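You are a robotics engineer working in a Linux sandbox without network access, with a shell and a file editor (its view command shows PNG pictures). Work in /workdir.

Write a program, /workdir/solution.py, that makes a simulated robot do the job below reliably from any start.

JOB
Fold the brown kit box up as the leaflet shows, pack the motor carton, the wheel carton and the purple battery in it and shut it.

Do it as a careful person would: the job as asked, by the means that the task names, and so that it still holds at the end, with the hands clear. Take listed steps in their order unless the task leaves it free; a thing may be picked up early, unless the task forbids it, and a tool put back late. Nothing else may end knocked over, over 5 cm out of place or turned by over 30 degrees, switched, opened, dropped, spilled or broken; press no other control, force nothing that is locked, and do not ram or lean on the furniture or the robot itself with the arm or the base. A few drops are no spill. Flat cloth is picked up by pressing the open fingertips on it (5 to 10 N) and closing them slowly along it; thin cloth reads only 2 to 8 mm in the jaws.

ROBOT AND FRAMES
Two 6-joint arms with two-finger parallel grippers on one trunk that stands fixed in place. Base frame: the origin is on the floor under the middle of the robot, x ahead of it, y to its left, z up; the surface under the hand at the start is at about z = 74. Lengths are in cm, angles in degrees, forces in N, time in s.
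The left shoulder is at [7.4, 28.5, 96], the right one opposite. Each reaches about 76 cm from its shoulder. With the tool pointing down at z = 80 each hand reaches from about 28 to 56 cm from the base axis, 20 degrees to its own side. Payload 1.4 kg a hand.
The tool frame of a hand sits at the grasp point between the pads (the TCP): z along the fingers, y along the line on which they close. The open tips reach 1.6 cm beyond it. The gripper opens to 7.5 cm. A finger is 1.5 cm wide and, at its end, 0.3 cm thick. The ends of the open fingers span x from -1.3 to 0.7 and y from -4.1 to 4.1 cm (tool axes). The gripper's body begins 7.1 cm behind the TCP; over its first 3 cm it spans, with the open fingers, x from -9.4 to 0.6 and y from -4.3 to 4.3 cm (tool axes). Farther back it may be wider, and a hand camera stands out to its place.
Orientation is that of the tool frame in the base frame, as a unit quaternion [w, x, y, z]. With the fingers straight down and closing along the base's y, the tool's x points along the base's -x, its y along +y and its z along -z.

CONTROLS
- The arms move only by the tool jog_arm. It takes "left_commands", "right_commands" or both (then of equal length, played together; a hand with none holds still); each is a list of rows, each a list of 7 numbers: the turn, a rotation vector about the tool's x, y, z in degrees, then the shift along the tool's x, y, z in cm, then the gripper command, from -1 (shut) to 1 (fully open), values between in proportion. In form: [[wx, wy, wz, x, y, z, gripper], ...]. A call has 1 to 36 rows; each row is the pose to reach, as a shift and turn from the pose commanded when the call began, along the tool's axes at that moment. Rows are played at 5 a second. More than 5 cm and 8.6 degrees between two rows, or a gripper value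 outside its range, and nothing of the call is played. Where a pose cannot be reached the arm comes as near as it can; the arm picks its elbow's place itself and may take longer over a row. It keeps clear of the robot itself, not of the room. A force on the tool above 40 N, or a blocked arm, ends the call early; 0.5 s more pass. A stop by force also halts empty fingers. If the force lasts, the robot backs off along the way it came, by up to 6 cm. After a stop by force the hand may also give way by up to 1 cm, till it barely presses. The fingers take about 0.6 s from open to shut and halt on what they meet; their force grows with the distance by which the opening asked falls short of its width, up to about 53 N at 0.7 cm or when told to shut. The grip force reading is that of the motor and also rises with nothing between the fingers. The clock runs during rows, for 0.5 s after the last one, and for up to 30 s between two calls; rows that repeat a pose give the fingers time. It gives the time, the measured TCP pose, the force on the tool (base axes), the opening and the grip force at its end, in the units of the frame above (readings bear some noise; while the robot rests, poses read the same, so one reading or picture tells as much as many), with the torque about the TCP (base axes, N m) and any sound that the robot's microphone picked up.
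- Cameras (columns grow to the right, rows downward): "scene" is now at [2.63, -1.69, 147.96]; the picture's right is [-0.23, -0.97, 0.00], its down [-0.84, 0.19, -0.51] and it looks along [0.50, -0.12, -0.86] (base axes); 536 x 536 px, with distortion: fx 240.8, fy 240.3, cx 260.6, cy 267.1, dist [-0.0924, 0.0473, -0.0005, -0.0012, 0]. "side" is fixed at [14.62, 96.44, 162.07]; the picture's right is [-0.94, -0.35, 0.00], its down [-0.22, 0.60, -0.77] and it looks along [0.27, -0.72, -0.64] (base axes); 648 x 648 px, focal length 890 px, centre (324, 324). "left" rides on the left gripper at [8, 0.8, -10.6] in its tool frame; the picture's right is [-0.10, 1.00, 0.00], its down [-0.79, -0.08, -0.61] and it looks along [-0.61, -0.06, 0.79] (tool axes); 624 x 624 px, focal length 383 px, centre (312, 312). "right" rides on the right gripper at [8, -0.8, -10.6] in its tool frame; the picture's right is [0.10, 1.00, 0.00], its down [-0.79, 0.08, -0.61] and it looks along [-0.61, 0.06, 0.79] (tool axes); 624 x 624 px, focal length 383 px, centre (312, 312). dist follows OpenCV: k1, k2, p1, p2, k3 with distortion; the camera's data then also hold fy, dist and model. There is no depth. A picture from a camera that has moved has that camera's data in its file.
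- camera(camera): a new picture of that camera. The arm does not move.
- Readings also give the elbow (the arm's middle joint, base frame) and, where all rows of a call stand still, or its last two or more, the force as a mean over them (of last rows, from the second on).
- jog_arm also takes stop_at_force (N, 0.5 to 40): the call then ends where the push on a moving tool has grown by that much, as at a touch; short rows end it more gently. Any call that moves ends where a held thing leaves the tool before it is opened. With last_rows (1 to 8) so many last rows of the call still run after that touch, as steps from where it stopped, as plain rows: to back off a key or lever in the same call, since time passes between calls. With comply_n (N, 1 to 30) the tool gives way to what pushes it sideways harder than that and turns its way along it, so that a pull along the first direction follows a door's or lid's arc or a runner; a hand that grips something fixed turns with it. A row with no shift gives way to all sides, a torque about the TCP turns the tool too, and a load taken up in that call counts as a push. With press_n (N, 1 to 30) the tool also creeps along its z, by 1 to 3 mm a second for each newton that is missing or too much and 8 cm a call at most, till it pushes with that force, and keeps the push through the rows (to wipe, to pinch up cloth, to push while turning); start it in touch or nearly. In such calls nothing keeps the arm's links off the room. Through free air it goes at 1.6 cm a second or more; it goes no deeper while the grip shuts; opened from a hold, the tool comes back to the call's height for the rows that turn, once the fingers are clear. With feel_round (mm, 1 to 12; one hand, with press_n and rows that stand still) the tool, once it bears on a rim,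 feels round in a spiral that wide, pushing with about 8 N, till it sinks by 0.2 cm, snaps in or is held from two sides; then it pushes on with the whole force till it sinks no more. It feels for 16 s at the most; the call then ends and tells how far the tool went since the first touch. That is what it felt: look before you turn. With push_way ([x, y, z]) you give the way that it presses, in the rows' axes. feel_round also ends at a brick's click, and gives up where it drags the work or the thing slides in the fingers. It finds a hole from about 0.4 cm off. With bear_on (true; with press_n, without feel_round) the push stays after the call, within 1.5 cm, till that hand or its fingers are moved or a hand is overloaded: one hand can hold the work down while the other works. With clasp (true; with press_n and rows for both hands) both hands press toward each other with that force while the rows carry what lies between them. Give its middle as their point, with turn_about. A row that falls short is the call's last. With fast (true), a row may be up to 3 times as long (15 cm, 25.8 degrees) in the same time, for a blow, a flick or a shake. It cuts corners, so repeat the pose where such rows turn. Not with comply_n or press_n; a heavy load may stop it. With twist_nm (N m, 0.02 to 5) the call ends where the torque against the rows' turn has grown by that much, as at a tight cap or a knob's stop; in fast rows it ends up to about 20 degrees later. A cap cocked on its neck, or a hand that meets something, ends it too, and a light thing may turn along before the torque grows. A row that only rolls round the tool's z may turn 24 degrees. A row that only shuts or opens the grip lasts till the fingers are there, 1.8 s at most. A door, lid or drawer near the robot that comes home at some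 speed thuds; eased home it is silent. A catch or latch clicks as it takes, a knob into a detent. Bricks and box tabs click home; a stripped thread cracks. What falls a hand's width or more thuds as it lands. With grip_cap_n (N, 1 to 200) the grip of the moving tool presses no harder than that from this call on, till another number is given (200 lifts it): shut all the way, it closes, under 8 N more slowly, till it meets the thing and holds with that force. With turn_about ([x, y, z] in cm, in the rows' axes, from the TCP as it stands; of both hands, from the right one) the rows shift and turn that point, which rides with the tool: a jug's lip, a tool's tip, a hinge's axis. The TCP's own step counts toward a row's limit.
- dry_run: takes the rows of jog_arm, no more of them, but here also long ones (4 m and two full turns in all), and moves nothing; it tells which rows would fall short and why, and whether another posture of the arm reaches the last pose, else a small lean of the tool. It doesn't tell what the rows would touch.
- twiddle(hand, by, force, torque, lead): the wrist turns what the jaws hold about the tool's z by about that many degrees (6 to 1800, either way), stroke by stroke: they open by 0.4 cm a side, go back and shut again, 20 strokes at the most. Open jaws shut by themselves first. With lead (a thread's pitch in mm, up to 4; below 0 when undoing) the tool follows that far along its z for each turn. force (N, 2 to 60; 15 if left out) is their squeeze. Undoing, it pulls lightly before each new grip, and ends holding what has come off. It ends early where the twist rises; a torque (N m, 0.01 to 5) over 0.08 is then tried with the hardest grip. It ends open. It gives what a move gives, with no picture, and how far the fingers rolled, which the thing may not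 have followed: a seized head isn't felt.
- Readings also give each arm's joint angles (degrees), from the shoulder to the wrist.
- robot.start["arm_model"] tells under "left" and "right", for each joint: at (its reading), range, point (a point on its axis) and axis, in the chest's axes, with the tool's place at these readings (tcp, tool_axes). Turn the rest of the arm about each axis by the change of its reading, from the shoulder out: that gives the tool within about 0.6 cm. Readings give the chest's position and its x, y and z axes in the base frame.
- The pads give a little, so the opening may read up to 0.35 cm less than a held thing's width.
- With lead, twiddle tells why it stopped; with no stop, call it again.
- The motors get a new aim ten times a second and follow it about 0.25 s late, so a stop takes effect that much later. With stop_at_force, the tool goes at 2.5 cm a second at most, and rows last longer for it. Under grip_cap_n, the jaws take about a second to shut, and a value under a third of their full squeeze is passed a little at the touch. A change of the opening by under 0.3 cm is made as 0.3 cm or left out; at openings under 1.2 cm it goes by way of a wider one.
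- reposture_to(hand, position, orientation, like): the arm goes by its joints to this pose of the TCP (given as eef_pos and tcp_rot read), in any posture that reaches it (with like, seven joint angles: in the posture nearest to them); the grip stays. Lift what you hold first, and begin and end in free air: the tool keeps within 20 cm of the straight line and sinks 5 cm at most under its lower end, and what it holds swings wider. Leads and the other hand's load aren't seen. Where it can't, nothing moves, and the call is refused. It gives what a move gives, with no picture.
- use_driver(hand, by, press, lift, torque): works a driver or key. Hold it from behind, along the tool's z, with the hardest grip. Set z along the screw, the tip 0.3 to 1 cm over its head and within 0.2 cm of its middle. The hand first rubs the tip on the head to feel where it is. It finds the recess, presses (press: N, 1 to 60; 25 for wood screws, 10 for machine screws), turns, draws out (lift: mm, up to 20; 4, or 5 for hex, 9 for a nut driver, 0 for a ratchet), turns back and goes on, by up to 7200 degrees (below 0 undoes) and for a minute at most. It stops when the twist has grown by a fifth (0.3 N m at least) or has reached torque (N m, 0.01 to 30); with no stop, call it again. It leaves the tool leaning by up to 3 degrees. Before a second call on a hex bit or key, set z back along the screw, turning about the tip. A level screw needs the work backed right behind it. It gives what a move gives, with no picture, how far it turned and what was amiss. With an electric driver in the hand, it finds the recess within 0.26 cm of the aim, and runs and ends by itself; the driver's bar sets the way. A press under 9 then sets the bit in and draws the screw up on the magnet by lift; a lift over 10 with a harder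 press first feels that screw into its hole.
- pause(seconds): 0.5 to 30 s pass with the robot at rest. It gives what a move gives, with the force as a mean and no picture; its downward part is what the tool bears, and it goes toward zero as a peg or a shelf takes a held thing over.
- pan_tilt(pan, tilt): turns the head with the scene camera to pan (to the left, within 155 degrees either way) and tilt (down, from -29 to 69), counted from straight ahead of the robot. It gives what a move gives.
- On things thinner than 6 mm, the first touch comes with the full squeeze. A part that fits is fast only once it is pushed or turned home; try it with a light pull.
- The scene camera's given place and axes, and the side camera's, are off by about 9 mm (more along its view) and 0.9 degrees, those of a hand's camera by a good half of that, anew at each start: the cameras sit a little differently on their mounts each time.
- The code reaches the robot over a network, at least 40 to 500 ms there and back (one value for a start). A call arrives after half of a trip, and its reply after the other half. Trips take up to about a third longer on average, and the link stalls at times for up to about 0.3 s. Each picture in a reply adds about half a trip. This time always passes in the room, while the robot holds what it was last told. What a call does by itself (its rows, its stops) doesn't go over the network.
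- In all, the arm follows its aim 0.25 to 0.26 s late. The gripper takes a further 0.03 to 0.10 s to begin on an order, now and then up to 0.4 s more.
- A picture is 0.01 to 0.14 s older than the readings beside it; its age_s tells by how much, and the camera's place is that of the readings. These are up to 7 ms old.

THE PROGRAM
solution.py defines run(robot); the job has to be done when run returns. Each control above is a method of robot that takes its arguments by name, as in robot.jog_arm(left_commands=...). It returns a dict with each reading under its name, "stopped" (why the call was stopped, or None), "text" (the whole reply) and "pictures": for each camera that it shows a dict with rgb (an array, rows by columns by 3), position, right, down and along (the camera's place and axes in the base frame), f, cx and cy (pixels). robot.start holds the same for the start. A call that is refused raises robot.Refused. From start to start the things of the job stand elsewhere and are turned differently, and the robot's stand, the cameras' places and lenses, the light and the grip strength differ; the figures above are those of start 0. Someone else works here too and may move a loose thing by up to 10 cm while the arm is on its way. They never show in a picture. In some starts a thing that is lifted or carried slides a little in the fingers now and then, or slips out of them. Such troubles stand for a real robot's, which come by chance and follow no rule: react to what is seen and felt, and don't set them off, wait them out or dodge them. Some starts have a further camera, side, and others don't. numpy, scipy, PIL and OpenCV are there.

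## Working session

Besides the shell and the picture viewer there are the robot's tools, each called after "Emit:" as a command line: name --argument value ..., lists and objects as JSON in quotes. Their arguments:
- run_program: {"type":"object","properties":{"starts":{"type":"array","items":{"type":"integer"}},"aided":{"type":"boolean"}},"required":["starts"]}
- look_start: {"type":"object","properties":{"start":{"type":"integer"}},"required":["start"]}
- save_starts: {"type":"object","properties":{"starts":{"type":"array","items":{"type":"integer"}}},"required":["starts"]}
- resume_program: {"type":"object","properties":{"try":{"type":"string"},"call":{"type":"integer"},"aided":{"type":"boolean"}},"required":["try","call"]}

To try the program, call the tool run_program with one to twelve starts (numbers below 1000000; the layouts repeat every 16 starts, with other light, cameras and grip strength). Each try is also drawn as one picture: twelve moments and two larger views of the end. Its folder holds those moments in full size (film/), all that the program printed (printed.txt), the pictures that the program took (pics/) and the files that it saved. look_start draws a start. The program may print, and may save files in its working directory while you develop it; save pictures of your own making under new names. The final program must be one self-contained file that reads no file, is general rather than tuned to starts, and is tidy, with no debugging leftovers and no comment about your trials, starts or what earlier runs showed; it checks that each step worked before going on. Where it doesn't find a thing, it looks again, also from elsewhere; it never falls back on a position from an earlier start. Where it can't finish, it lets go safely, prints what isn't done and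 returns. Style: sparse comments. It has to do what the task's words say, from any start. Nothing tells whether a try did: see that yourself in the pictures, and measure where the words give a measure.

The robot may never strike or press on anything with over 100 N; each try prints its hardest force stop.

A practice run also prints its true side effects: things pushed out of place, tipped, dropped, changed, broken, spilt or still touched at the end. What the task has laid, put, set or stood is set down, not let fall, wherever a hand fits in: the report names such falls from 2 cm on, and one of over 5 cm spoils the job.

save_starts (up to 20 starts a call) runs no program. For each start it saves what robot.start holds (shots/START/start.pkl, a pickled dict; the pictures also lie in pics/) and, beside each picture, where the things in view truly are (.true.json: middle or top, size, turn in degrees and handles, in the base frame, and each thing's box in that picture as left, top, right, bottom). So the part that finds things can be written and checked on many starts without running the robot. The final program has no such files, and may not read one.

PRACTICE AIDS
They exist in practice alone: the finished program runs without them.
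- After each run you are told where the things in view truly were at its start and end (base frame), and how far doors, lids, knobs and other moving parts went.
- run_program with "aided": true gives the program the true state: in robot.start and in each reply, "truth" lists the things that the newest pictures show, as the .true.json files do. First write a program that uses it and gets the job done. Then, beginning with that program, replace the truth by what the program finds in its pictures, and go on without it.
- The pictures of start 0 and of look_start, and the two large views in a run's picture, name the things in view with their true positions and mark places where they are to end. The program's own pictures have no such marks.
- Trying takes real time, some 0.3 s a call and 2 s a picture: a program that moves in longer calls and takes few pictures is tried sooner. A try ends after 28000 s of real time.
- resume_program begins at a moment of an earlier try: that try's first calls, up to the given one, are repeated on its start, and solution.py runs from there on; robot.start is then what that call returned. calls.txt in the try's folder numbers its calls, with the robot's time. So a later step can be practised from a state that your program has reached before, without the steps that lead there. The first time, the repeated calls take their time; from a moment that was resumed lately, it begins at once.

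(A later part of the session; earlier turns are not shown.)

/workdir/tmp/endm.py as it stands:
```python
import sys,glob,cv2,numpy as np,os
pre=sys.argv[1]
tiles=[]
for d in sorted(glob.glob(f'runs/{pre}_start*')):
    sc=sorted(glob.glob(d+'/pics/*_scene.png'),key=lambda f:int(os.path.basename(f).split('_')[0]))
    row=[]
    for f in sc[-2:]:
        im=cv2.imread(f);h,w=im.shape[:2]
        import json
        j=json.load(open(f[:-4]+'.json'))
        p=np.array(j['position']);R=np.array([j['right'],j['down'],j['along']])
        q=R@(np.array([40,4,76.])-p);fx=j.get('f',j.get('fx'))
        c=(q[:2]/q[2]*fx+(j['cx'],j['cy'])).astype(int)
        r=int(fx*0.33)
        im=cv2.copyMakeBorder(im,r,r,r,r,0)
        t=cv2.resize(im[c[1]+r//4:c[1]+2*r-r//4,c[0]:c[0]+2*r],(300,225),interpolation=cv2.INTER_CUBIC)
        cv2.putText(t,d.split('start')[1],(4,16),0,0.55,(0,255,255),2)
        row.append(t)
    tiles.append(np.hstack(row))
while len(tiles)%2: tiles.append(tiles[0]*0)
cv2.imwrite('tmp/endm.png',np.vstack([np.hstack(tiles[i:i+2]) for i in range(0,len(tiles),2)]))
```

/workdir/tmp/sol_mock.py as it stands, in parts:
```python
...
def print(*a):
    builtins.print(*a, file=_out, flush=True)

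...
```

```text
truly, at the end (base frame, cm): brown kit box middle [40.5, 10.2, 74.1], turned 1.0 degrees; motor carton middle [44.1, 11.1, 75.8], turned -89.0 degrees; brown kit box inside top [40.5, 10.4, 74.3], turned 1.0 degrees; wheel carton middle [36.9, 13.7, 75.5], turned 1.0 degrees; brown kit box wall top middle [40.6, 1.9, 79.0], turned to 81.6 degrees (shut 90.0, open 0.0); brown kit box left front ear middle [34.4, 1.8, 76.6], turned to 89.6 degrees (shut 90.0, open 0.0); brown kit box front wall middle [40.7, 1.5, 76.6], turned to 89.5 degrees (shut 90.0, open 0.0); brown kit box inner wall middle [40.6, 2.2, 76.7], turned to 97.5 degrees (shut 90.0, open 0.0); brown kit box lid flap middle [40.6, 2.7, 76.7], turned to 86.3 degrees (shut 90.0, open 0.0); brown kit box left back ear middle [33.9, 18.4, 76.6], turned to 89.5 degrees (shut 90.0, open 0.0); brown kit box back wall middle [40.3, 19.0, 76.6], turned to 87.5 degrees (shut 90.0, open 0.0); brown kit box lid middle [40.5, 10.9, 78.8], turned to 93.5 degrees (shut 90.0, open 0.0); brown kit box left lid wing middle [32.0, 10.5, 77.0], turned to 95.6 degrees (shut 90.0, open 0.0); brown kit box left side middle [31.3, 10.0, 76.6], turned to 89.8 degrees (shut 90.0, open 0.0); brown kit box right front ear middle [46.9, 2.0, 76.6], turned to 89.6 degrees (shut 90.0, open 0.0); brown kit box right back ear middle [46.8, 18.7, 76.6], turned to 89.9 degrees (shut 90.0, open 0.0)
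truly, parts that move: brown kit box left side turns from 90 (shut) to 0 (open) degrees: 0 at the start, 0 to 148.4 on the way, 89.8 at the end; brown kit box left front ear turns from 90 (shut) to 0 (open) degrees: -0 at the start, -29.1 to 164.9 on the way, 89.6 at the end; brown kit box left back ear turns from 90 (shut) to 0 (open) degrees: 0 at the start, -29.7 to 172 on the way, 89.5 at the end; brown kit box front wall turns from 90 (shut) to 0 (open) degrees: -0 at the start, -0.1 to 90.6 on the way, 89.5 at the end; brown kit box back wall turns from 90 (shut) to 0 (open) degrees: -0 at the start, -0.1 to 90.6 on the way, 87.5 at the end; brown kit box wall top turns from 90 (shut) to 0 (open) degrees: -0 at the start, -0 to 97.6 on the way, 81.6 at the end; brown kit box left lid wing turns from 90 (shut) to 0 (open) degrees: 0 at the start, 0 to 172 on the way, 95.6 at the end; brown kit box inner wall turns from 90 (shut) to 0 (open) degrees: 0 at the start, 0 to 110.2 on the way, 97.5 at the end
the box is folded, packed and shut

start 1170: the program ran to its end; ended at 1180 s after 493 calls; force stops 0; side effects: none; picture: runs/178_start1170/film.png
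truly, at the start (base frame, cm): brown kit box middle [49.2, 17.0, 74.1], turned 1.0 degrees; motor carton middle [49.7, -8.0, 75.9], turned 0.0 degrees; brown kit box inside top [49.2, 17.2, 74.3], turned 1.0 degrees; wheel carton middle [49.5, -15.5, 75.6], turned 0.0 degrees; purple battery middle [49.3, -23.0, 75.2], turned -5.0 degrees; brown kit box left side middle [37.7, 16.8, 74.1], turned to 0.0 degrees (shut 90.0, open 0.0); brown kit box left back ear middle [37.4, 27.8, 74.1], turned to 0.0 degrees (shut 90.0, open 0.0); brown kit box left front ear middle [37.9, 5.5, 74.1], turned to -0.0 degrees (shut 90.0, open 0.0); brown kit box back wall middle [49.0, 28.1, 74.1], turned to -0.0 degrees (shut 90.0, open 0.0); brown kit box front wall middle [49.5, 6.0, 74.1], turned to -0.0 degrees (shut 90.0, open 0.0); brown kit box wall top middle [49.5, 3.2, 74.1], turned to -0.0 degrees (shut 90.0, open 0.0); brown kit box left lid wing middle [38.2, 38.7, 74.1], turned to 0.0 degrees (shut 90.0, open 0.0); brown kit box inner wall middle [49.6, 0.5, 74.1], turned to 0.0 degrees (shut 90.0, open 0.0); blue parts tray middle [49.5, -15.5, 74.6], turned -2.0 degrees; brown kit box lid middle [48.7, 38.7, 74.1], turned to 0.0 degrees (shut 90.0, open 0.0); brown kit box right side middle [60.8, 17.3, 74.1], turned to 0.0 degrees (shut 90.0, open 0.0)
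truly, at the end (base frame, cm): brown kit box middle [40.1, 10.3, 74.1], turned -3.0 degrees; motor carton middle [43.7, 9.9, 75.8], turned 87.0 degrees; brown kit box inside top [40.1, 10.5, 74.3], turned -3.0 degrees; brown kit box wall top middle [39.6, 2.0, 79.0], turned to 83.4 degrees (shut 90.0, open 0.0); brown kit box left front ear middle [33.5, 2.3, 76.5], turned to 89.6 degrees (shut 90.0, open 0.0); brown kit box lid flap middle [39.7, 2.8, 77.3], turned to 87.9 degrees (shut 90.0, open 0.0); brown kit box front wall middle [39.6, 1.6, 76.6], turned to 89.4 degrees (shut 90.0, open 0.0); brown kit box inner wall middle [39.6, 2.4, 76.7], turned to 95.7 degrees (shut 90.0, open 0.0); brown kit box left back ear middle [34.2, 19.0, 76.5], turned to 89.5 degrees (shut 90.0, open 0.0); brown kit box back wall middle [40.6, 19.1, 76.6], turned to 87.3 degrees (shut 90.0, open 0.0); brown kit box lid middle [40.2, 11.0, 79.1], turned to 91.6 degrees (shut 90.0, open 0.0); brown kit box left lid wing middle [31.6, 11.2, 77.3], turned to 94.3 degrees (shut 90.0, open 0.0); brown kit box right front ear middle [45.8, 1.6, 76.5], turned to 89.6 degrees (shut 90.0, open 0.0); brown kit box left side middle [31.0, 10.8, 76.6], turned to 91.3 degrees (shut 90.0, open 0.0); brown kit box right back ear middle [47.0, 18.3, 76.5], turned to 89.5 degrees (shut 90.0, open 0.0); brown kit box right lid wing middle [48.7, 10.2, 77.3], turned to 94.6 degrees (shut 90.0, open 0.0)
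truly, parts that move: brown kit box left side turns from 90 (shut) to 0 (open) degrees: 0 at the start, 0 to 149.9 on the way, 91.3 at the end; brown kit box left back ear turns from 90 (shut) to 0 (open) degrees: 0 at the start, -36.3 to 170.8 on the way, 89.5 at the end; brown kit box left front ear turns from 90 (shut) to 0 (open) degrees: -0 at the start, -35.8 to 165.8 on the way, 89.6 at the end; brown kit box back wall turns from 90 (shut) to 0 (open) degrees: -0 at the start, -0.2 to 90.5 on the way, 87.3 at the end; brown kit box front wall turns from 90 (shut) to 0 (open) degrees: -0 at the start, -0.1 to 90.6 on the way, 89.4 at the end; brown kit box wall top turns from 90 (shut) to 0 (open) degrees: -0 at the start, -0 to 97.7 on the way, 83.4 at the end; brown kit box left lid wing turns from 90 (shut) to 0 (open) degrees: 0 at the start, 0 to 171.2 on the way, 94.3 at the end; brown kit box inner wall turns from 90 (shut) to 0 (open) degrees: 0 at the start, 0 to 109.2 on the way, 95.7 at the end
the box is folded, packed and shut

start 1171: the program ran to its end; ended at 1168 s after 471 calls; force stops 0; side effects: none; picture: runs/178_start1171/film.png
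truly, at the start (base frame, cm): brown kit box middle [38.3, 10.3, 74.1], turned 4.0 degrees; motor carton middle [39.7, -20.1, 75.9], turned 8.0 degrees; brown kit box inside top [38.3, 10.5, 74.3], turned 4.0 degrees; wheel carton middle [40.4, -27.6, 75.6], turned 8.0 degrees; purple battery middle [41.2, -35.0, 75.2], turned 3.0 degrees; brown kit box left front ear middle [27.5, -1.6, 74.1], turned to -0.0 degrees (shut 90.0, open 0.0); brown kit box left side middle [26.8, 9.6, 74.1], turned to 0.0 degrees (shut 90.0, open 0.0); blue parts tray middle [40.4, -27.6, 74.6], turned 6.0 degrees; brown kit box front wall middle [39.0, -0.7, 74.1], turned to -0.0 degrees (shut 90.0, open 0.0); brown kit box inner wall middle [39.3, -6.1, 74.1], turned to 0.0 degrees (shut 90.0, open 0.0); brown kit box wall top middle [39.1, -3.5, 74.1], turned to -0.0 degrees (shut 90.0, open 0.0); brown kit box left back ear middle [26.1, 20.6, 74.1], turned to 0.0 degrees (shut 90.0, open 0.0); brown kit box back wall middle [37.6, 21.4, 74.1], turned to -0.0 degrees (shut 90.0, open 0.0); brown kit box right front ear middle [50.5, -0.2, 74.1], turned to -0.0 degrees (shut 90.0, open 0.0); brown kit box right side middle [49.8, 11.1, 74.1], turned to 0.0 degrees (shut 90.0, open 0.0); brown kit box left lid wing middle [26.4, 31.6, 74.1], turned to 0.0 degrees (shut 90.0, open 0.0)
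truly, at the end (base frame, cm): brown kit box middle [39.7, 10.6, 74.1], turned 1.0 degrees; motor carton middle [43.1, 10.5, 75.8], turned 90.0 degrees; brown kit box inside top [39.7, 10.7, 74.3], turned 1.0 degrees; wheel carton middle [35.9, 13.4, 75.5], turned 90.0 degrees; purple battery middle [36.0, 7.2, 75.1], turned 91.0 degrees; brown kit box wall top middle [39.8, 2.2, 79.0], turned to 81.8 degrees (shut 90.0, open 0.0); brown kit box left front ear middle [33.6, 2.1, 76.6], turned to 89.6 degrees (shut 90.0, open 0.0); brown kit box front wall middle [39.8, 1.9, 76.6], turned to 89.5 degrees (shut 90.0, open 0.0); brown kit box lid flap middle [39.8, 3.1, 77.0], turned to 87.0 degrees (shut 90.0, open 0.0); brown kit box inner wall middle [39.8, 2.6, 76.7], turned to 97.2 degrees (shut 90.0, open 0.0); brown kit box left back ear middle [33.1, 18.8, 76.6], turned to 89.7 degrees (shut 90.0, open 0.0); brown kit box back wall middle [39.6, 19.3, 76.6], turned to 87.4 degrees (shut 90.0, open 0.0); brown kit box lid middle [39.7, 11.3, 78.9], turned to 92.6 degrees (shut 90.0, open 0.0); brown kit box left lid wing middle [31.2, 10.9, 77.1], turned to 95.0 degrees (shut 90.0, open 0.0); brown kit box right front ear middle [46.1, 2.3, 76.6], turned to 89.6 degrees (shut 90.0, open 0.0); brown kit box left side middle [30.6, 10.4, 76.6], turned to 89.6 degrees (shut 90.0, open 0.0)
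truly, parts that move: brown kit box left front ear turns from 90 (shut) to 0 (open) degrees: -0 at the start, -28.2 to 170.1 on the way, 89.6 at the end; brown kit box left side turns from 90 (shut) to 0 (open) degrees: 0 at the start, 0 to 148.3 on the way, 89.6 at the end; brown kit box front wall turns from 90 (shut) to 0 (open) degrees: -0 at the start, -0.1 to 90.6 on the way, 89.5 at the end; brown kit box inner wall turns from 90 (shut) to 0 (open) degrees: 0 at the start, 0 to 109.6 on the way, 97.2 at the end; brown kit box wall top turns from 90 (shut) to 0 (open) degrees: -0 at the start, -0 to 97.9 on the way, 81.8 at the end; brown kit box left back ear turns from 90 (shut) to 0 (open) degrees: 0 at the start, -28.8 to 172 on the way, 89.7 at the end; brown kit box back wall turns from 90 (shut) to 0 (open) degrees: -0 at the start, -0.1 to 90.6 on the way, 87.4 at the end; brown kit box right front ear turns from 90 (shut) to 0 (open) degrees: -0 at the start, -36.4 to 172 on the way, 89.6 at the end
the box is folded, packed and shut

start 1157: the program ran to its end; ended at 1204 s after 505 calls; force stops 0; side effects: none; picture: runs/178_start1157/film.png
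truly, at the start (base frame, cm): brown kit box middle [51.5, 9.0, 74.1], turned 26.0 degrees; motor carton middle [52.6, -17.8, 75.9], turned 80.0 degrees; brown kit box inside top [51.4, 9.2, 74.3], turned 26.0 degrees; wheel carton middle [59.9, -19.4, 75.6], turned 80.0 degrees; purple battery middle [67.3, -21.0, 75.2], turned 75.0 degrees; brown kit box left front ear middle [45.9, -6.1, 74.1], turned to -0.0 degrees (shut 90.0, open 0.0); brown kit box left back ear middle [36.3, 13.9, 74.1], turned to 0.0 degrees (shut 90.0, open 0.0); brown kit box left side middle [41.0, 4.0, 74.1], turned to 0.0 degrees (shut 90.0, open 0.0); brown kit box left lid wing middle [32.4, 24.2, 74.1], turned to 0.0 degrees (shut 90.0, open 0.0); blue parts tray middle [59.9, -19.4, 74.6], turned 78.0 degrees; brown kit box inner wall middle [58.6, -5.9, 74.1], turned to 0.0 degrees (shut 90.0, open 0.0); brown kit box wall top middle [57.5, -3.5, 74.1], turned to -0.0 degrees (shut 90.0, open 0.0); brown kit box front wall middle [56.3, -1.0, 74.1], turned to -0.0 degrees (shut 90.0, open 0.0); brown kit box back wall middle [46.7, 19.0, 74.1], turned to -0.0 degrees (shut 90.0, open 0.0); brown kit box lid middle [42.1, 28.5, 74.1], turned to 0.0 degrees (shut 90.0, open 0.0); brown kit box lid flap middle [37.7, 37.6, 74.1], turned to 0.0 degrees (shut 90.0, open 0.0)
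truly, at the end (base frame, cm): brown kit box middle [42.6, 9.4, 74.1], turned 2.0 degrees; motor carton middle [45.7, 9.6, 75.8], turned 93.0 degrees; brown kit box inside top [42.6, 9.6, 74.3], turned 2.0 degrees; wheel carton middle [38.8, 13.3, 75.5], turned 93.0 degrees; purple battery middle [39.0, 7.6, 75.1], turned 93.0 degrees; brown kit box wall top middle [42.9, 1.0, 79.0], turned to 80.3 degrees (shut 90.0, open 0.0); brown kit box left front ear middle [36.7, 0.8, 76.6], turned to 89.6 degrees (shut 90.0, open 0.0); brown kit box lid flap middle [42.9, 1.9, 77.1], turned to 87.2 degrees (shut 90.0, open 0.0); brown kit box front wall middle [42.9, 0.7, 76.6], turned to 89.5 degrees (shut 90.0, open 0.0); brown kit box inner wall middle [42.9, 1.4, 76.7], turned to 98.8 degrees (shut 90.0, open 0.0); brown kit box left back ear middle [35.8, 17.5, 76.6], turned to 89.4 degrees (shut 90.0, open 0.0); brown kit box back wall middle [42.3, 18.2, 76.6], turned to 87.4 degrees (shut 90.0, open 0.0); brown kit box lid middle [42.6, 10.1, 79.0], turned to 92.4 degrees (shut 90.0, open 0.0); brown kit box right front ear middle [49.2, 1.3, 76.6], turned to 89.6 degrees (shut 90.0, open 0.0); brown kit box left lid wing middle [34.1, 9.5, 77.1], turned to 95.2 degrees (shut 90.0, open 0.0); brown kit box left side middle [33.4, 9.0, 76.6], turned to 89.7 degrees (shut 90.0, open 0.0)
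truly, parts that move: brown kit box left front ear turns from 90 (shut) to 0 (open) degrees: -0 at the start, -28.3 to 169.7 on the way, 89.6 at the end; brown kit box left back ear turns from 90 (shut) to 0 (open) degrees: 0 at the start, -28.9 to 171.3 on the way, 89.4 at the end; brown kit box left side turns from 90 (shut) to 0 (open) degrees: 0 at the start, 0 to 148.3 on the way, 89.7 at the end; brown kit box left lid wing turns from 90 (shut) to 0 (open) degrees: 0 at the start, 0 to 172 on the way, 95.2 at the end; brown kit box inner wall turns from 90 (shut) to 0 (open) degrees: 0 at the start, 0 to 109.4 on the way, 98.8 at the end; brown kit box wall top turns from 90 (shut) to 0 (open) degrees: -0 at the start, -0 to 98.1 on the way, 80.3 at the end; brown kit box front wall turns from 90 (shut) to 0 (open) degrees: -0 at the start, -0.1 to 90.6 on the way, 89.5 at the end; brown kit box back wall turns from 90 (shut) to 0 (open) degrees: -0 at the start, -1.7 to 90.6 on the way, 87.4 at the end
the box is folded, packed and shut

start 1165: the program ran to its end; ended at 1212 s after 468 calls; force stops 0; side effects: none; picture: runs/178_start1165/film.png
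truly, at the start (base frame, cm): brown kit box middle [31.2, 11.1, 74.1], turned 12.0 degrees; motor carton middle [24.3, -20.2, 75.9], turned 25.0 degrees; brown kit box inside top [31.2, 11.3, 74.3], turned 12.0 degrees; wheel carton middle [27.2, -27.1, 75.6], turned 25.0 degrees; purple battery middle [30.2, -34.0, 75.2], turned 20.0 degrees; brown kit box left front ear middle [22.3, -2.2, 74.1], turned to -0.0 degrees (shut 90.0, open 0.0); brown kit box front wall middle [33.5, 0.3, 74.1], turned to -0.0 degrees (shut 90.0, open 0.0); brown kit box wall top middle [34.1, -2.4, 74.1], turned to -0.0 degrees (shut 90.0, open 0.0); brown kit box left side middle [19.9, 8.8, 74.1], turned to 0.0 degrees (shut 90.0, open 0.0); brown kit box inner wall middle [34.6, -5.0, 74.1], turned to 0.0 degrees (shut 90.0, open 0.0); brown kit box right front ear middle [44.9, 2.5, 74.1], turned to -0.0 degrees (shut 90.0, open 0.0); brown kit box right side middle [42.6, 13.5, 74.1], turned to 0.0 degrees (shut 90.0, open 0.0); brown kit box left back ear middle [17.7, 19.5, 74.1], turned to 0.0 degrees (shut 90.0, open 0.0); blue parts tray middle [27.2, -27.1, 74.6], turned 23.0 degrees; brown kit box back wall middle [29.0, 22.0, 74.1], turned to -0.0 degrees (shut 90.0, open 0.0); brown kit box right back ear middle [40.3, 24.3, 74.1], turned to 0.0 degrees (shut 90.0, open 0.0)
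truly, at the end (base frame, cm): brown kit box middle [39.5, 9.0, 74.1], turned -1.0 degrees; motor carton middle [42.8, 9.5, 75.8], turned -1.0 degrees; brown kit box inside top [39.5, 9.1, 74.3], turned -1.0 degrees; wheel carton middle [35.7, 12.1, 75.5], turned 179.0 degrees; purple battery middle [35.0, 5.5, 75.1], turned 179.0 degrees; brown kit box wall top middle [39.3, 0.6, 79.0], turned to 82.0 degrees (shut 90.0, open 0.0); brown kit box left front ear middle [33.1, 0.7, 76.6], turned to 89.6 degrees (shut 90.0, open 0.0); brown kit box front wall middle [39.3, 0.3, 76.6], turned to 89.5 degrees (shut 90.0, open 0.0); brown kit box lid flap middle [39.4, 1.4, 77.0], turned to 87.0 degrees (shut 90.0, open 0.0); brown kit box inner wall middle [39.3, 1.0, 76.7], turned to 97.1 degrees (shut 90.0, open 0.0); brown kit box left back ear middle [33.2, 17.4, 76.6], turned to 90.1 degrees (shut 90.0, open 0.0); brown kit box back wall middle [39.7, 17.7, 76.6], turned to 87.4 degrees (shut 90.0, open 0.0); brown kit box left lid wing middle [31.0, 9.5, 77.1], turned to 95.2 degrees (shut 90.0, open 0.0); brown kit box lid middle [39.5, 9.7, 78.9], turned to 92.6 degrees (shut 90.0, open 0.0); brown kit box left side middle [30.3, 9.1, 76.6], turned to 89.6 degrees (shut 90.0, open 0.0); brown kit box right front ear middle [45.6, 0.5, 76.6], turned to 89.6 degrees (shut 90.0, open 0.0)
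truly, parts that move: brown kit box left front ear turns from 90 (shut) to 0 (open) degrees: -0 at the start, -29.2 to 164.2 on the way, 89.6 at the end; brown kit box front wall turns from 90 (shut) to 0 (open) degrees: -0 at the start, -0.1 to 90.6 on the way, 89.5 at the end; brown kit box wall top turns from 90 (shut) to 0 (open) degrees: -0 at the start, -0 to 98 on the way, 82 at the end; brown kit box left side turns from 90 (shut) to 0 (open) degrees: 0 at the start, 0 to 148.5 on the way, 89.6 at the end; brown kit box inner wall turns from 90 (shut) to 0 (open) degrees: 0 at the start, 0 to 106.9 on the way, 97.1 at the end; brown kit box right front ear turns from 90 (shut) to 0 (open) degrees: -0 at the start, -35.7 to 172 on the way, 89.6 at the end; brown kit box right side turns from 90 (shut) to 0 (open) degrees: 0 at the start, 0 to 149.9 on the way, 89.6 at the end; brown kit box left back ear turns from 90 (shut) to 0 (open) degrees: 0 at the start, -29.8 to 170 on the way, 90.1 at the end
pack motor carton: the motor carton is not in the fingers
the box is folded, packed and shut

start 1166: the program ran to its end; ended at 1315 s after 520 calls; force stops 0; side effects: none; picture: runs/178_start1166/film.png
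truly, at the start (base frame, cm): brown kit box middle [49.5, 20.9, 74.1], turned 25.0 degrees; motor carton middle [43.9, -16.2, 75.9], turned 103.0 degrees; brown kit box inside top [49.5, 21.1, 74.3], turned 25.0 degrees; wheel carton middle [51.2, -14.7, 75.6], turned 103.0 degrees; purple battery middle [58.6, -13.3, 75.2], turned 98.0 degrees; brown kit box left side middle [39.0, 16.1, 74.1], turned to 0.0 degrees (shut 90.0, open 0.0); brown kit box left back ear middle [34.4, 26.1, 74.1], turned to 0.0 degrees (shut 90.0, open 0.0); brown kit box back wall middle [44.9, 31.0, 74.1], turned to -0.0 degrees (shut 90.0, open 0.0); brown kit box left front ear middle [43.8, 5.9, 74.1], turned to -0.0 degrees (shut 90.0, open 0.0); brown kit box left lid wing middle [30.7, 36.4, 74.1], turned to 0.0 degrees (shut 90.0, open 0.0); brown kit box front wall middle [54.2, 10.9, 74.1], turned to -0.0 degrees (shut 90.0, open 0.0); brown kit box lid middle [40.4, 40.5, 74.1], turned to -0.0 degrees (shut 90.0, open 0.0); brown kit box wall top middle [55.3, 8.4, 74.1], turned to -0.0 degrees (shut 90.0, open 0.0); brown kit box right side middle [60.0, 25.8, 74.1], turned to 0.0 degrees (shut 90.0, open 0.0); brown kit box right back ear middle [55.4, 35.8, 74.1], turned to 0.0 degrees (shut 90.0, open 0.0); brown kit box inner wall middle [56.5, 5.9, 74.1], turned to 0.0 degrees (shut 90.0, open 0.0)
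truly, at the end (base frame, cm): brown kit box middle [42.8, 7.9, 74.1], turned 1.0 degrees; motor carton middle [46.0, 8.2, 75.8], turned 91.0 degrees; wheel carton middle [39.2, 11.2, 75.5], turned -180.0 degrees; brown kit box wall top middle [43.0, -0.4, 79.0], turned to 82.4 degrees (shut 90.0, open 0.0); brown kit box left front ear middle [36.7, -0.5, 76.6], turned to 89.6 degrees (shut 90.0, open 0.0); brown kit box lid flap middle [42.9, 0.4, 77.3], turned to 88.0 degrees (shut 90.0, open 0.0); brown kit box front wall middle [43.0, -0.8, 76.6], turned to 89.4 degrees (shut 90.0, open 0.0); brown kit box inner wall middle [43.0, -0.1, 76.7], turned to 96.7 degrees (shut 90.0, open 0.0); brown kit box left back ear middle [36.2, 16.1, 76.6], turned to 89.4 degrees (shut 90.0, open 0.0); brown kit box back wall middle [42.7, 16.7, 76.6], turned to 87.3 degrees (shut 90.0, open 0.0); brown kit box lid middle [42.8, 8.6, 79.1], turned to 91.4 degrees (shut 90.0, open 0.0); brown kit box left lid wing middle [34.3, 8.1, 77.3], turned to 95.4 degrees (shut 90.0, open 0.0); brown kit box left side middle [33.7, 7.8, 76.6], turned to 89.7 degrees (shut 90.0, open 0.0); brown kit box right front ear middle [49.2, -0.3, 76.6], turned to 89.6 degrees (shut 90.0, open 0.0); brown kit box right back ear middle [49.1, 16.4, 76.6], turned to 89.4 degrees (shut 90.0, open 0.0); blue parts tray middle [51.2, -14.7, 74.6], turned 101.0 degrees
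truly, parts that move: brown kit box left side turns from 90 (shut) to 0 (open) degrees: 0 at the start, 0 to 149 on the way, 89.7 at the end; brown kit box left back ear turns from 90 (shut) to 0 (open) degrees: 0 at the start, -32.3 to 170.8 on the way, 89.4 at the end; brown kit box back wall turns from 90 (shut) to 0 (open) degrees: -0 at the start, -0.2 to 90.6 on the way, 87.3 at the end; brown kit box left front ear turns from 90 (shut) to 0 (open) degrees: -0 at the start, -31.7 to 167.6 on the way, 89.6 at the end; brown kit box left lid wing turns from 90 (shut) to 0 (open) degrees: 0 at the start, 0 to 172 on the way, 95.4 at the end; brown kit box front wall turns from 90 (shut) to 0 (open) degrees: -0 at the start, -0.1 to 90.6 on the way, 89.4 at the end; brown kit box lid turns from 90 (shut) to 0 (open) degrees: -0 at the start, -4.5 to 92.5 on the way, 91.4 at the end; brown kit box wall top turns from 90 (shut) to 0 (open) degrees: -0 at the start, -0 to 98.4 on the way, 82.4 at the end
the box is folded, packed and shut

start 1167: the program ran to its end; ended at 1294 s after 476 calls; force stops 0; side effects: none; picture: runs/178_start1167/film.png
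truly, at the start (base frame, cm): brown kit box middle [44.2, 9.1, 74.1], turned 148.0 degrees; motor carton middle [54.3, -29.5, 75.9], turned -44.0 degrees; brown kit box inside top [44.1, 8.9, 74.3], turned 148.0 degrees; wheel carton middle [48.9, -34.6, 75.6], turned -44.0 degrees; purple battery middle [43.5, -39.8, 75.2], turned -49.0 degrees; brown kit box right back ear middle [28.6, 5.8, 74.1], turned to 0.0 degrees (shut 90.0, open 0.0); brown kit box lid flap middle [27.4, -17.8, 74.1], turned to 0.0 degrees (shut 90.0, open 0.0); brown kit box right lid wing middle [23.6, -3.9, 74.1], turned to 0.0 degrees (shut 90.0, open 0.0); brown kit box back wall middle [38.3, -0.3, 74.1], turned to -0.0 degrees (shut 90.0, open 0.0); brown kit box left lid wing middle [41.5, -15.1, 74.1], turned to 0.0 degrees (shut 90.0, open 0.0); brown kit box lid middle [32.7, -9.3, 74.1], turned to -0.0 degrees (shut 90.0, open 0.0); brown kit box right side middle [34.4, 15.2, 74.1], turned to 0.0 degrees (shut 90.0, open 0.0); blue parts tray middle [48.9, -34.6, 74.6], turned -46.0 degrees; brown kit box left back ear middle [48.2, -6.4, 74.1], turned to 0.0 degrees (shut 90.0, open 0.0); brown kit box right front ear middle [40.4, 24.7, 74.1], turned to -0.0 degrees (shut 90.0, open 0.0); brown kit box left side middle [54.0, 2.9, 74.1], turned to 0.0 degrees (shut 90.0, open 0.0)
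truly, at the end (base frame, cm): brown kit box middle [41.3, 10.1, 74.1], turned -1.0 degrees; motor carton middle [44.5, 9.8, 75.8], turned 89.0 degrees; brown kit box inside top [41.3, 10.2, 74.3], turned -1.0 degrees; wheel carton middle [37.5, 13.2, 75.5], turned -2.0 degrees; purple battery middle [37.2, 6.3, 75.1], turned -3.0 degrees; brown kit box wall top middle [41.1, 1.7, 79.0], turned to 82.1 degrees (shut 90.0, open 0.0); brown kit box left front ear middle [34.9, 1.8, 76.6], turned to 89.6 degrees (shut 90.0, open 0.0); brown kit box lid flap middle [41.1, 2.5, 77.1], turned to 87.5 degrees (shut 90.0, open 0.0); brown kit box front wall middle [41.1, 1.4, 76.6], turned to 89.5 degrees (shut 90.0, open 0.0); brown kit box inner wall middle [41.1, 2.1, 76.7], turned to 97.0 degrees (shut 90.0, open 0.0); brown kit box left back ear middle [35.0, 18.5, 76.6], turned to 89.8 degrees (shut 90.0, open 0.0); brown kit box back wall middle [41.4, 18.8, 76.6], turned to 87.4 degrees (shut 90.0, open 0.0); brown kit box lid middle [41.3, 10.8, 79.0], turned to 92.1 degrees (shut 90.0, open 0.0); brown kit box right front ear middle [47.4, 1.6, 76.6], turned to 89.6 degrees (shut 90.0, open 0.0); brown kit box left lid wing middle [32.7, 10.6, 77.2], turned to 94.7 degrees (shut 90.0, open 0.0); brown kit box left side middle [32.1, 10.2, 76.6], turned to 89.6 degrees (shut 90.0, open 0.0)
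truly, parts that move: brown kit box right back ear turns from 90 (shut) to 0 (open) degrees: 0 at the start, -40.7 to 172 on the way, 89.8 at the end; brown kit box lid flap turns from 90 (shut) to 0 (open) degrees: 0 at the start, -8.8 to 123.9 on the way, 87.5 at the end; brown kit box right lid wing turns from 90 (shut) to 0 (open) degrees: 0 at the start, 0 to 170.8 on the way, 94.8 at the end; brown kit box back wall turns from 90 (shut) to 0 (open) degrees: -0 at the start, -0.1 to 90.6 on the way, 87.4 at the end; brown kit box left lid wing turns from 90 (shut) to 0 (open) degrees: 0 at the start, 0 to 170.9 on the way, 94.7 at the end; brown kit box lid turns from 90 (shut) to 0 (open) degrees: -0 at the start, -2.5 to 92.7 on the way, 92.1 at the end; brown kit box right side turns from 90 (shut) to 0 (open) degrees: 0 at the start, 0 to 150.7 on the way, 89.6 at the end; brown kit box left back ear turns from 90 (shut) to 0 (open) degrees: 0 at the start, -31 to 170 on the way, 89.8 at the end
the box is folded, packed and shut
```

```bash
cd /workdir; python3 tmp/endm.py 178; for s in 1152 1168 1165; do echo == $s; python3 - <<E
import re
L=[l.split() for l in open('runs/178_start$s/calls.txt') if l[0].isdigit()]
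print(' '.join(f"{l[0]}:{l[3][:3]}" for l in L[-125:]))
E
ls runs/178_start$s/pics/*.png | sed 's#.*/##;s#.png##' | tail -48 | tr '\n' ' '; echo; done
```

```text
== 1152
364:jog 365:jog 366:jog 367:jog 368:jog 369:cam 370:cam 371:cam 372:jog 373:cam 374:cam 375:jog 376:jog 377:jog 378:jog 379:jog 380:jog 381:jog 382:pau 383:jog 384:jog 385:jog 386:jog 387:jog 388:cam 389:cam 390:cam 391:jog 392:cam 393:cam 394:dry 395:jog 396:cam 397:dry 398:jog 399:cam 400:dry 401:jog 402:jog 403:jog 404:jog 405:jog 406:jog 407:jog 408:jog 409:cam 410:cam 411:cam 412:jog 413:cam 414:cam 415:dry 416:jog 417:cam 418:dry 419:jog 420:jog 421:jog 422:jog 423:jog 424:jog 425:jog 426:jog 427:cam 428:cam 429:cam 430:jog 431:cam 432:cam 433:dry 434:jog 435:cam 436:dry 437:jog 438:jog 439:jog 440:jog 441:jog 442:jog 443:rep 444:rep 445:jog 446:cam 447:cam 448:cam 449:jog 450:cam 451:cam 452:dry 453:jog 454:cam 455:dry 456:jog 457:jog 458:jog 459:jog 460:jog 461:jog 462:jog 463:jog 464:cam 465:cam 466:cam 467:jog 468:cam 469:cam 470:jog 471:jog 472:jog 473:jog 474:jog 475:jog 476:jog 477:jog 478:jog 479:jog 480:jog 481:jog 482:jog 483:cam 484:cam 485:cam 486:jog 487:cam 488:cam
374_scene 376_left 377_right 389_left 390_right 391_scene 393_left 394_right 410_left 411_right 412_scene 414_left 415_right 430_left 431_right 432_scene 434_left 435_right 438_right 441_right 451_left 452_right 453_scene 455_left 456_right 459_right 469_left 470_right 471_scene 473_left 474_right 477_right 488_left 489_right 490_scene 492_left 493_right 496_right 506_left 507_right 508_scene 510_left 511_right 525_left 526_right 527_scene 529_left 530_right 
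== 1168
368:jog 369:cam 370:cam 371:cam 372:jog 373:cam 374:cam 375:jog 376:jog 377:jog 378:jog 379:jog 380:jog 381:jog 382:pau 383:jog 384:jog 385:jog 386:jog 387:jog 388:cam 389:cam 390:cam 391:jog 392:cam 393:cam 394:jog 395:cam 396:cam 397:dry 398:jog 399:cam 400:dry 401:jog 402:jog 403:jog 404:jog 405:jog 406:jog 407:jog 408:rep 409:rep 410:jog 411:cam 412:cam 413:cam 414:jog 415:cam 416:cam 417:jog 418:cam 419:cam 420:dry 421:jog 422:cam 423:dry 424:jog 425:jog 426:jog 427:jog 428:jog 429:jog 430:jog 431:jog 432:cam 433:cam 434:cam 435:jog 436:cam 437:cam 438:dry 439:jog 440:cam 441:dry 442:jog 443:jog 444:jog 445:jog 446:jog 447:jog 448:jog 449:jog 450:cam 451:cam 452:cam 453:jog 454:cam 455:cam 456:dry 457:jog 458:cam 459:dry 460:jog 461:jog 462:jog 463:jog 464:jog 465:jog 466:jog 467:jog 468:cam 469:cam 470:cam 471:jog 472:cam 473:cam 474:jog 475:jog 476:jog 477:jog 478:jog 479:jog 480:jog 481:jog 482:jog 483:jog 484:jog 485:jog 486:jog 487:cam 488:cam 489:cam 490:jog 491:cam 492:cam
387_left 388_right 389_scene 391_left 392_right 408_left 409_right 410_scene 412_left 413_right 428_left 429_right 430_scene 432_left 433_right 435_right 436_scene 439_right 451_left 452_right 453_scene 455_left 456_right 458_right 459_scene 462_right 472_left 473_right 474_scene 476_left 477_right 480_right 490_left 491_right 492_scene 494_left 495_right 498_right 508_left 509_right 510_scene 512_left 513_right 527_left 528_right 529_scene 531_left 532_right 
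== 1165
344:jog 345:jog 346:jog 347:jog 348:jog 349:jog 350:jog 351:cam 352:cam 353:cam 354:jog 355:cam 356:cam 357:jog 358:jog 359:jog 360:jog 361:jog 362:jog 363:jog 364:pau 365:jog 366:jog 367:jog 368:jog 369:jog 370:cam 371:cam 372:cam 373:jog 374:cam 375:cam 376:dry 377:jog 378:cam 379:dry 380:jog 381:jog 382:jog 383:jog 384:jog 385:jog 386:rep 387:rep 388:jog 389:cam 390:cam 391:cam 392:jog 393:cam 394:cam 395:dry 396:jog 397:cam 398:dry 399:jog 400:jog 401:jog 402:jog 403:jog 404:jog 405:jog 406:jog 407:cam 408:cam 409:cam 410:jog 411:cam 412:cam 413:dry 414:jog 415:cam 416:dry 417:jog 418:jog 419:jog 420:jog 421:jog 422:jog 423:jog 424:jog 425:cam 426:cam 427:cam 428:jog 429:cam 430:cam 431:dry 432:jog 433:cam 434:dry 435:jog 436:jog 437:jog 438:jog 439:jog 440:jog 441:jog 442:jog 443:jog 444:cam 445:cam 446:cam 447:jog 448:cam 449:cam 450:jog 451:jog 452:jog 453:jog 454:jog 455:jog 456:jog 457:jog 458:jog 459:jog 460:jog 461:jog 462:jog 463:cam 464:cam 465:cam 466:jog 467:cam 468:cam
354_right 355_scene 357_left 358_right 370_left 372_right 373_scene 375_left 376_right 392_left 393_right 394_scene 396_left 397_right 412_left 413_right 414_scene 416_left 417_right 420_right 431_left 432_right 433_scene 435_left 436_right 439_right 449_left 450_right 451_scene 453_left 454_right 457_right 467_left 468_right 469_scene 471_left 472_right 475_right 486_left 487_right 488_scene 490_left 491_right 505_left 506_right 507_scene 509_left 510_right 
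```

View /workdir/tmp/endm.png

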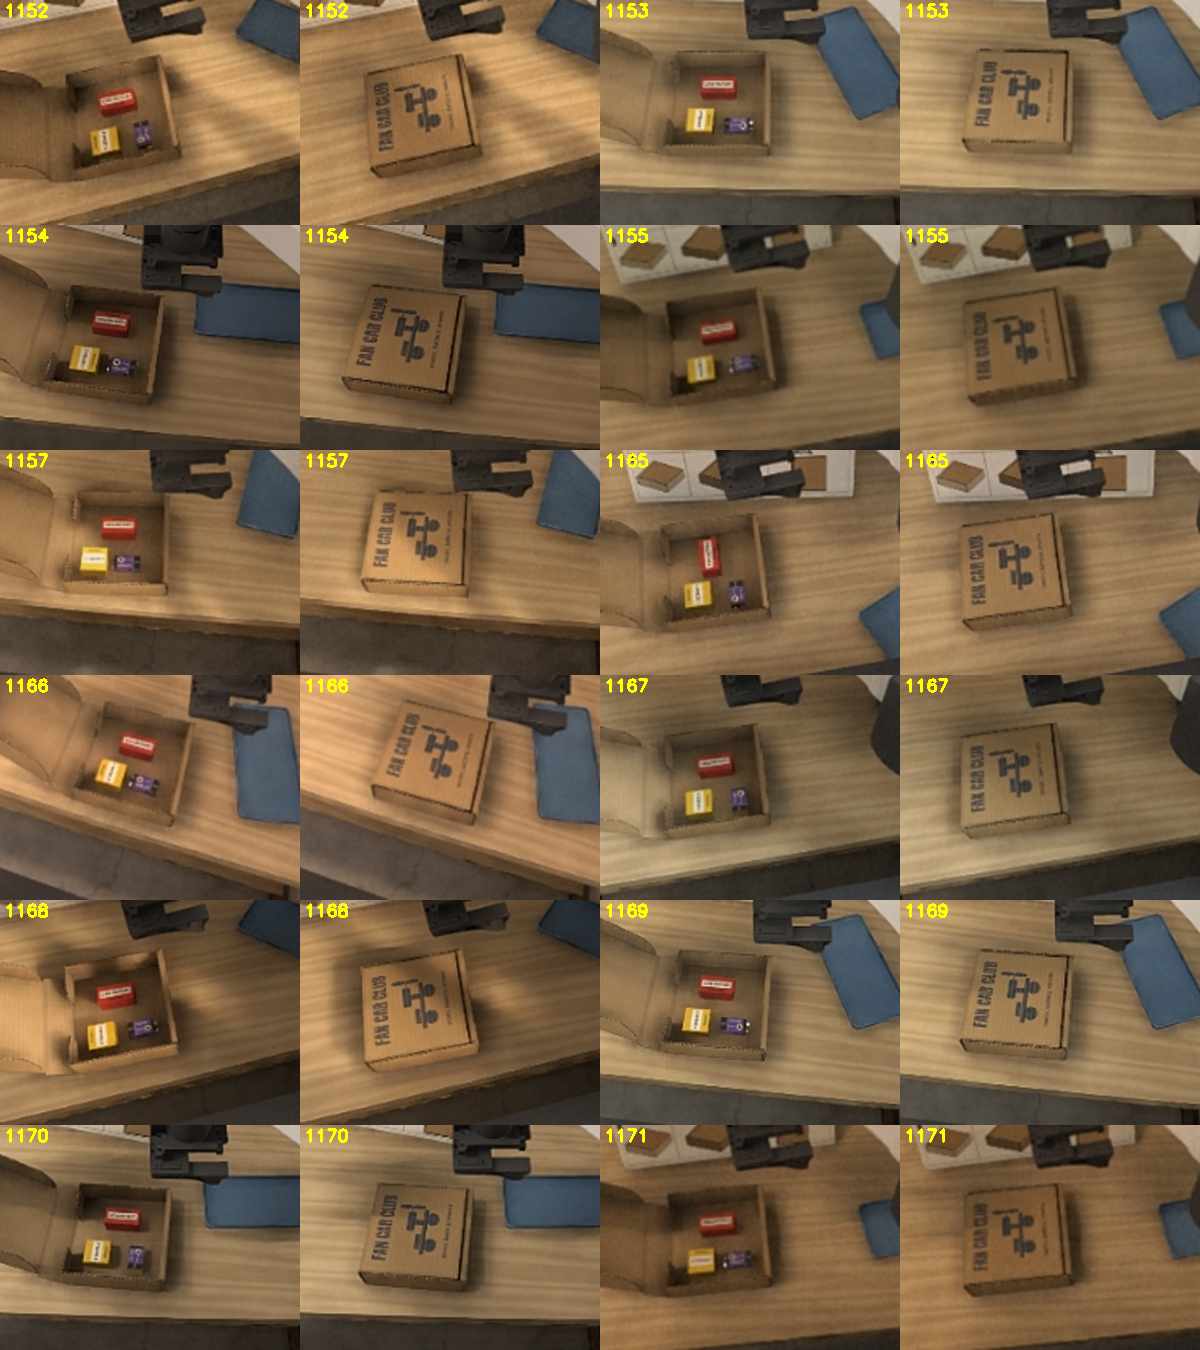

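```bash
cd /workdir; python3 -c "
import cv2,numpy as np
rows=[]
for s,fs in ((1152,['477_right','490_scene','496_right']),(1168,['439_right','453_scene','462_right']),(1165,['420_right','433_scene','439_right'])):
    ims=[]
    for f in fs:
        im=cv2.imread(f'runs/178_start{s}/pics/{f}.png')
        if 'scene' in f: im=im[150:400,200:450]
        im=cv2.resize(im,(400,400),interpolation=cv2.INTER_CUBIC);cv2.putText(im,f'{s} {f}',(4,16),0,0.55,(0,255,255),2);ims.append(im)
    rows.append(np.hstack(ims))
cv2.imwrite('tmp/w.png',np.vstack(rows))"
```

```text
(no output)
```

View /workdir/tmp/w.png

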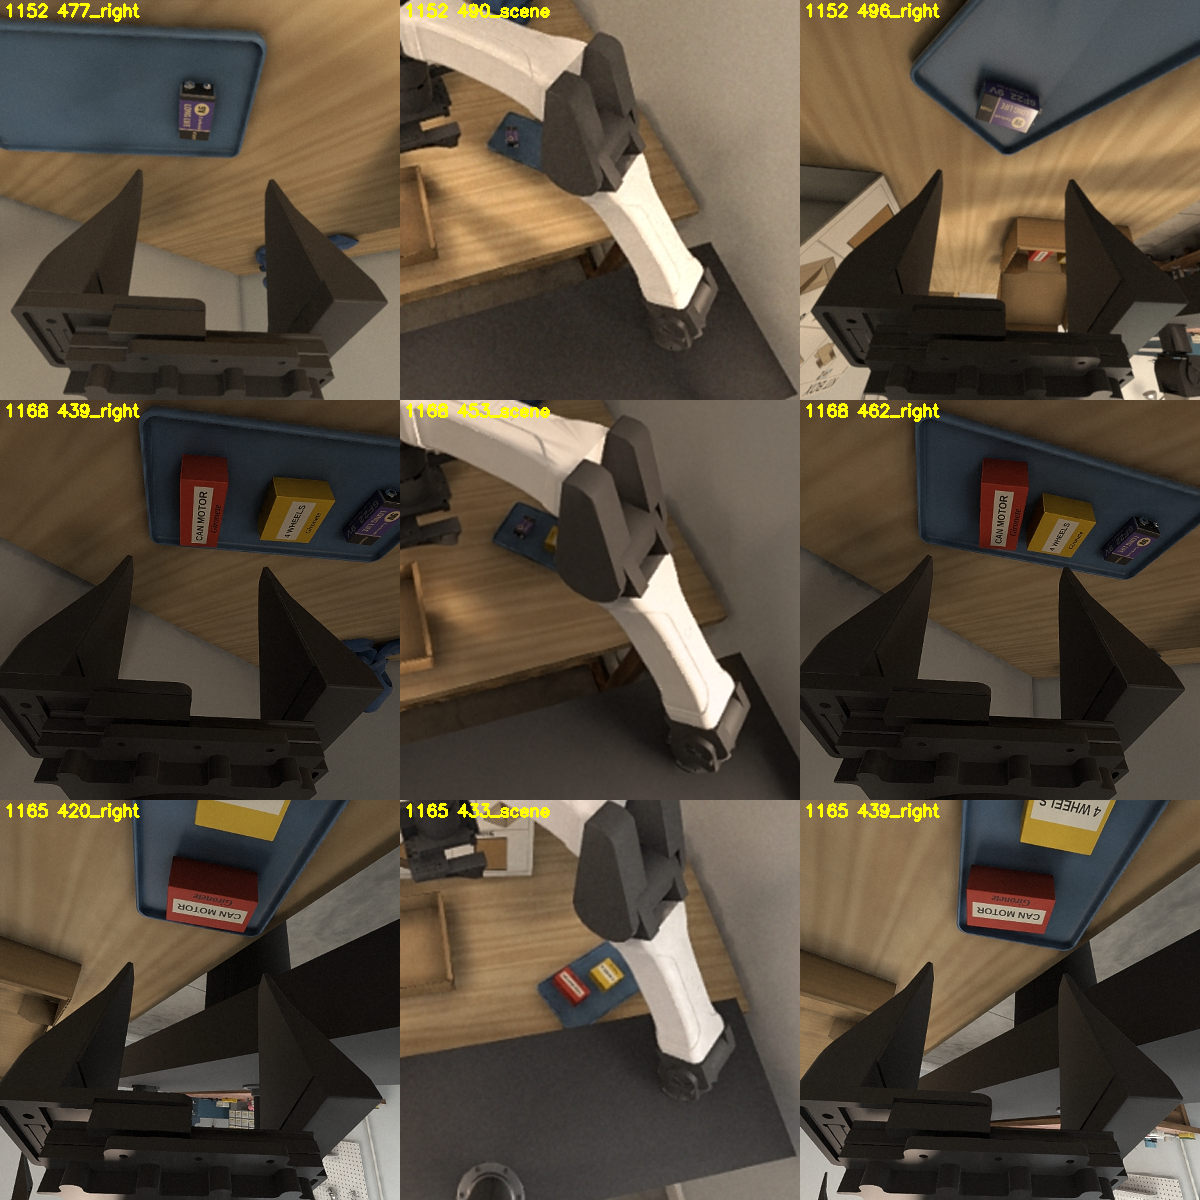

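```bash
cd /workdir; grep -n "def recover" -A24 solution.py; sed -n '/^434 /,/^446 /p' runs/178_start1152/calls.txt | tr '\n' ';'; echo; sed -n '/^399 /,/^411 /p' runs/178_start1168/calls.txt | tr '\n' ';'; echo; sed -n '/^378 /,/^389 /p' runs/178_start1165/calls.txt | tr '\n' ';'; echo; grep -n "def go" -A45 solution.py | head -80
```

```text
604:    def recover(self, hands=HANDS):
605-        """Draws the hands back from whatever they touch."""
606-        hands = [h for h in hands if self.arm[h].unsure or self.arm[h].aim.p[2] < TABLE + 19.5]
607-        rows = {h + '_commands': [[0, 0, 0, 0, 0, -back, min(self.arm[h].gap + 1.5, OPEN) / 3.75 - 1]
608-                                  for back in (0, 0, 2, 4, 6)] for h in hands}
609-        if rows:
610-            self.call('jog_arm', **rows, grip_cap_n=200)
611-        for h in hands:
612-            arm = self.arm[h]
613-            for shift in (0, 2, 5), (4, 4, 4), (2, 9, 8):
614-                arm.rest()
615-                with contextlib.suppress(Trouble):
616-                    self.settle(h, arm.reachable(arm.aim.shifted(V(1, SIDE[h], 1) * shift)))
617-                    break
618-
619-    def go(self, step=2.0, turn=4.5, rows=1, hold=0, by_joints=False, **options):
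620-        """Moves the named hands together through an aim or a list of aims each."""
621-        goals = {h: options.pop(h) for h in HANDS if h in options}
622-        goals = {h: [self.arm[h].aim, *map(self.arm[h].reachable, g if isinstance(g, list) else [g])]
623-                 for h, g in goals.items()}
624-        paths = {h: [] for h in goals}
625-        for k in range(max(map(len, goals.values())) - 1):
626-            legs = {h: (g[min(k, len(g) - 1)], g[min(k + 1, len(g) - 1)]) for h, g in goals.items()}
627-            n = max(max(np.linalg.norm(b.tcp - a.tcp) / step, np.linalg.norm(rotvec(a.R.T @ b.R)) / turn,
628-                        np.linalg.norm(b.F - a.F) / 2.5, rows) for a, b in legs.values())
434 1065.7 s jog_arm;435 1065.8 s camera;436 1066.6 s dry_run;437 1068.3 s jog_arm;438 1070.6 s jog_arm;439 1073.8 s jog_arm;440 1076.2 s jog_arm;441 1077.1 s jog_arm;442 1079.3 s jog_arm;443 1080.2 s reposture_to;444 1081.2 s reposture_to;445 1087.4 s jog_arm;446 1087.6 s camera;
399 977.7 s camera;400 978.5 s dry_run;401 980.1 s jog_arm;402 982.3 s jog_arm;403 985.4 s jog_arm;404 987.2 s jog_arm;405 989.4 s jog_arm;406 995.4 s jog_arm;407 997.3 s jog_arm;408 998.2 s reposture_to;409 999.0 s reposture_to;410 1001.5 s jog_arm;411 1001.6 s camera;
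378 995.5 s camera;379 996.5 s dry_run;380 998.2 s jog_arm;381 1000.6 s jog_arm;382 1003.3 s jog_arm;383 1006.0 s jog_arm;384 1007.0 s jog_arm;385 1009.0 s jog_arm;386 1010.1 s reposture_to;387 1011.2 s reposture_to;388 1014.2 s jog_arm;389 1014.5 s camera;
619:    def go(self, step=2.0, turn=4.5, rows=1, hold=0, by_joints=False, **options):
620-        """Moves the named hands together through an aim or a list of aims each."""
621-        goals = {h: options.pop(h) for h in HANDS if h in options}
622-        goals = {h: [self.arm[h].aim, *map(self.arm[h].reachable, g if isinstance(g, list) else [g])]
623-                 for h, g in goals.items()}
624-        paths = {h: [] for h in goals}
625-        for k in range(max(map(len, goals.values())) - 1):
626-            legs = {h: (g[min(k, len(g) - 1)], g[min(k + 1, len(g) - 1)]) for h, g in goals.items()}
627-            n = max(max(np.linalg.norm(b.tcp - a.tcp) / step, np.linalg.norm(rotvec(a.R.T @ b.R)) / turn,
628-                        np.linalg.norm(b.F - a.F) / 2.5, rows) for a, b in legs.values())
629-            for h, (a, b) in legs.items():
630-                shares = np.linspace(0, 1, math.ceil(n) + 1)[1:]
631-                if by_joints:
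632-                    q0, q1 = ik(h, a.tcp, a.R), ik(h, b.tcp, b.R)
633-                    if q1 is None:
634-                        raise Trouble(f'the {h} hand cannot reach {b.p.round(1)}')
635-                    paths[h] += [Aim(*fk(h, q0 + (q1 - q0) * t), b.gap, at=np.zeros(3)).on(b.at) for t in shares]
636-                else:
637-                    paths[h] += [a.towards(b, t) for t in shares]
638-        return self.play({h: p + p[-1:] * hold for h, p in paths.items()}, **options)
639-
640-    def play(self, paths, spare=2.0, **options):
641-        """Plays the aims row by row. If a call ends at card sliding out of the fingers or at a row that falls a little
642-        short, the rest follows."""
643-        hands = list(paths)
644-        now, plan = [(self.arm[h].sent,) for h in hands], []
645-        for k, row in enumerate(zip(*[self.arm[h].commands(paths[h]) for h in hands])):
646-            poses = [(fk(h, a[0]), fk(h, b[0])) for h, a, b in zip(hands, now, row)]
647-            n = math.ceil(max(max(np.linalg.norm(a[0] - b[0]) / 4.6, np.linalg.norm(rotvec(a[1].T @ b[1])) / 8.0, 1)
648-                              for a, b in poses))
649-            plan += [(k, [(a[0] + (b[0] - a[0]) * (i + 1) / n, *b[1:]) for a, b in zip(now, row)]) for i in range(n)]
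650-            now = row
651-        size = math.ceil(len(plan) / math.ceil(len(plan) / 36))
652-        for first in range(0, len(plan), size):
653-            numbers, part = zip(*plan[first:first + size])
654-            commands = {h + '_commands': [self.arm[h].row(row[k][0], row[k][2].gap) for row in part]
655-                        for k, h in enumerate(hands)}
656-            reply = self.call('jog_arm', **commands, **options)
657-            slid = re.findall(r'row (\d+).*left the tool', reply['stopped'] or '')
658-            short = np.array(re.findall(r'row (\d+):[^)]*short by ([\d.]+) cm and ([\d.]+)', reply['text']),
659-                             float).reshape(-1, 3)
660-            last = int(min([len(part), *map(int, slid), *short[:, 0]])) - 1
661-            for h, row in zip(hands, part[last]):
662-                self.arm[h].sent, self.arm[h].way, self.arm[h].aim = row
663-                self.arm[h].unsure |= bool(short.size)
664-            shortfall = np.maximum(short[:, 1], 0.2 + short[:, 2] / 8).sum()
```

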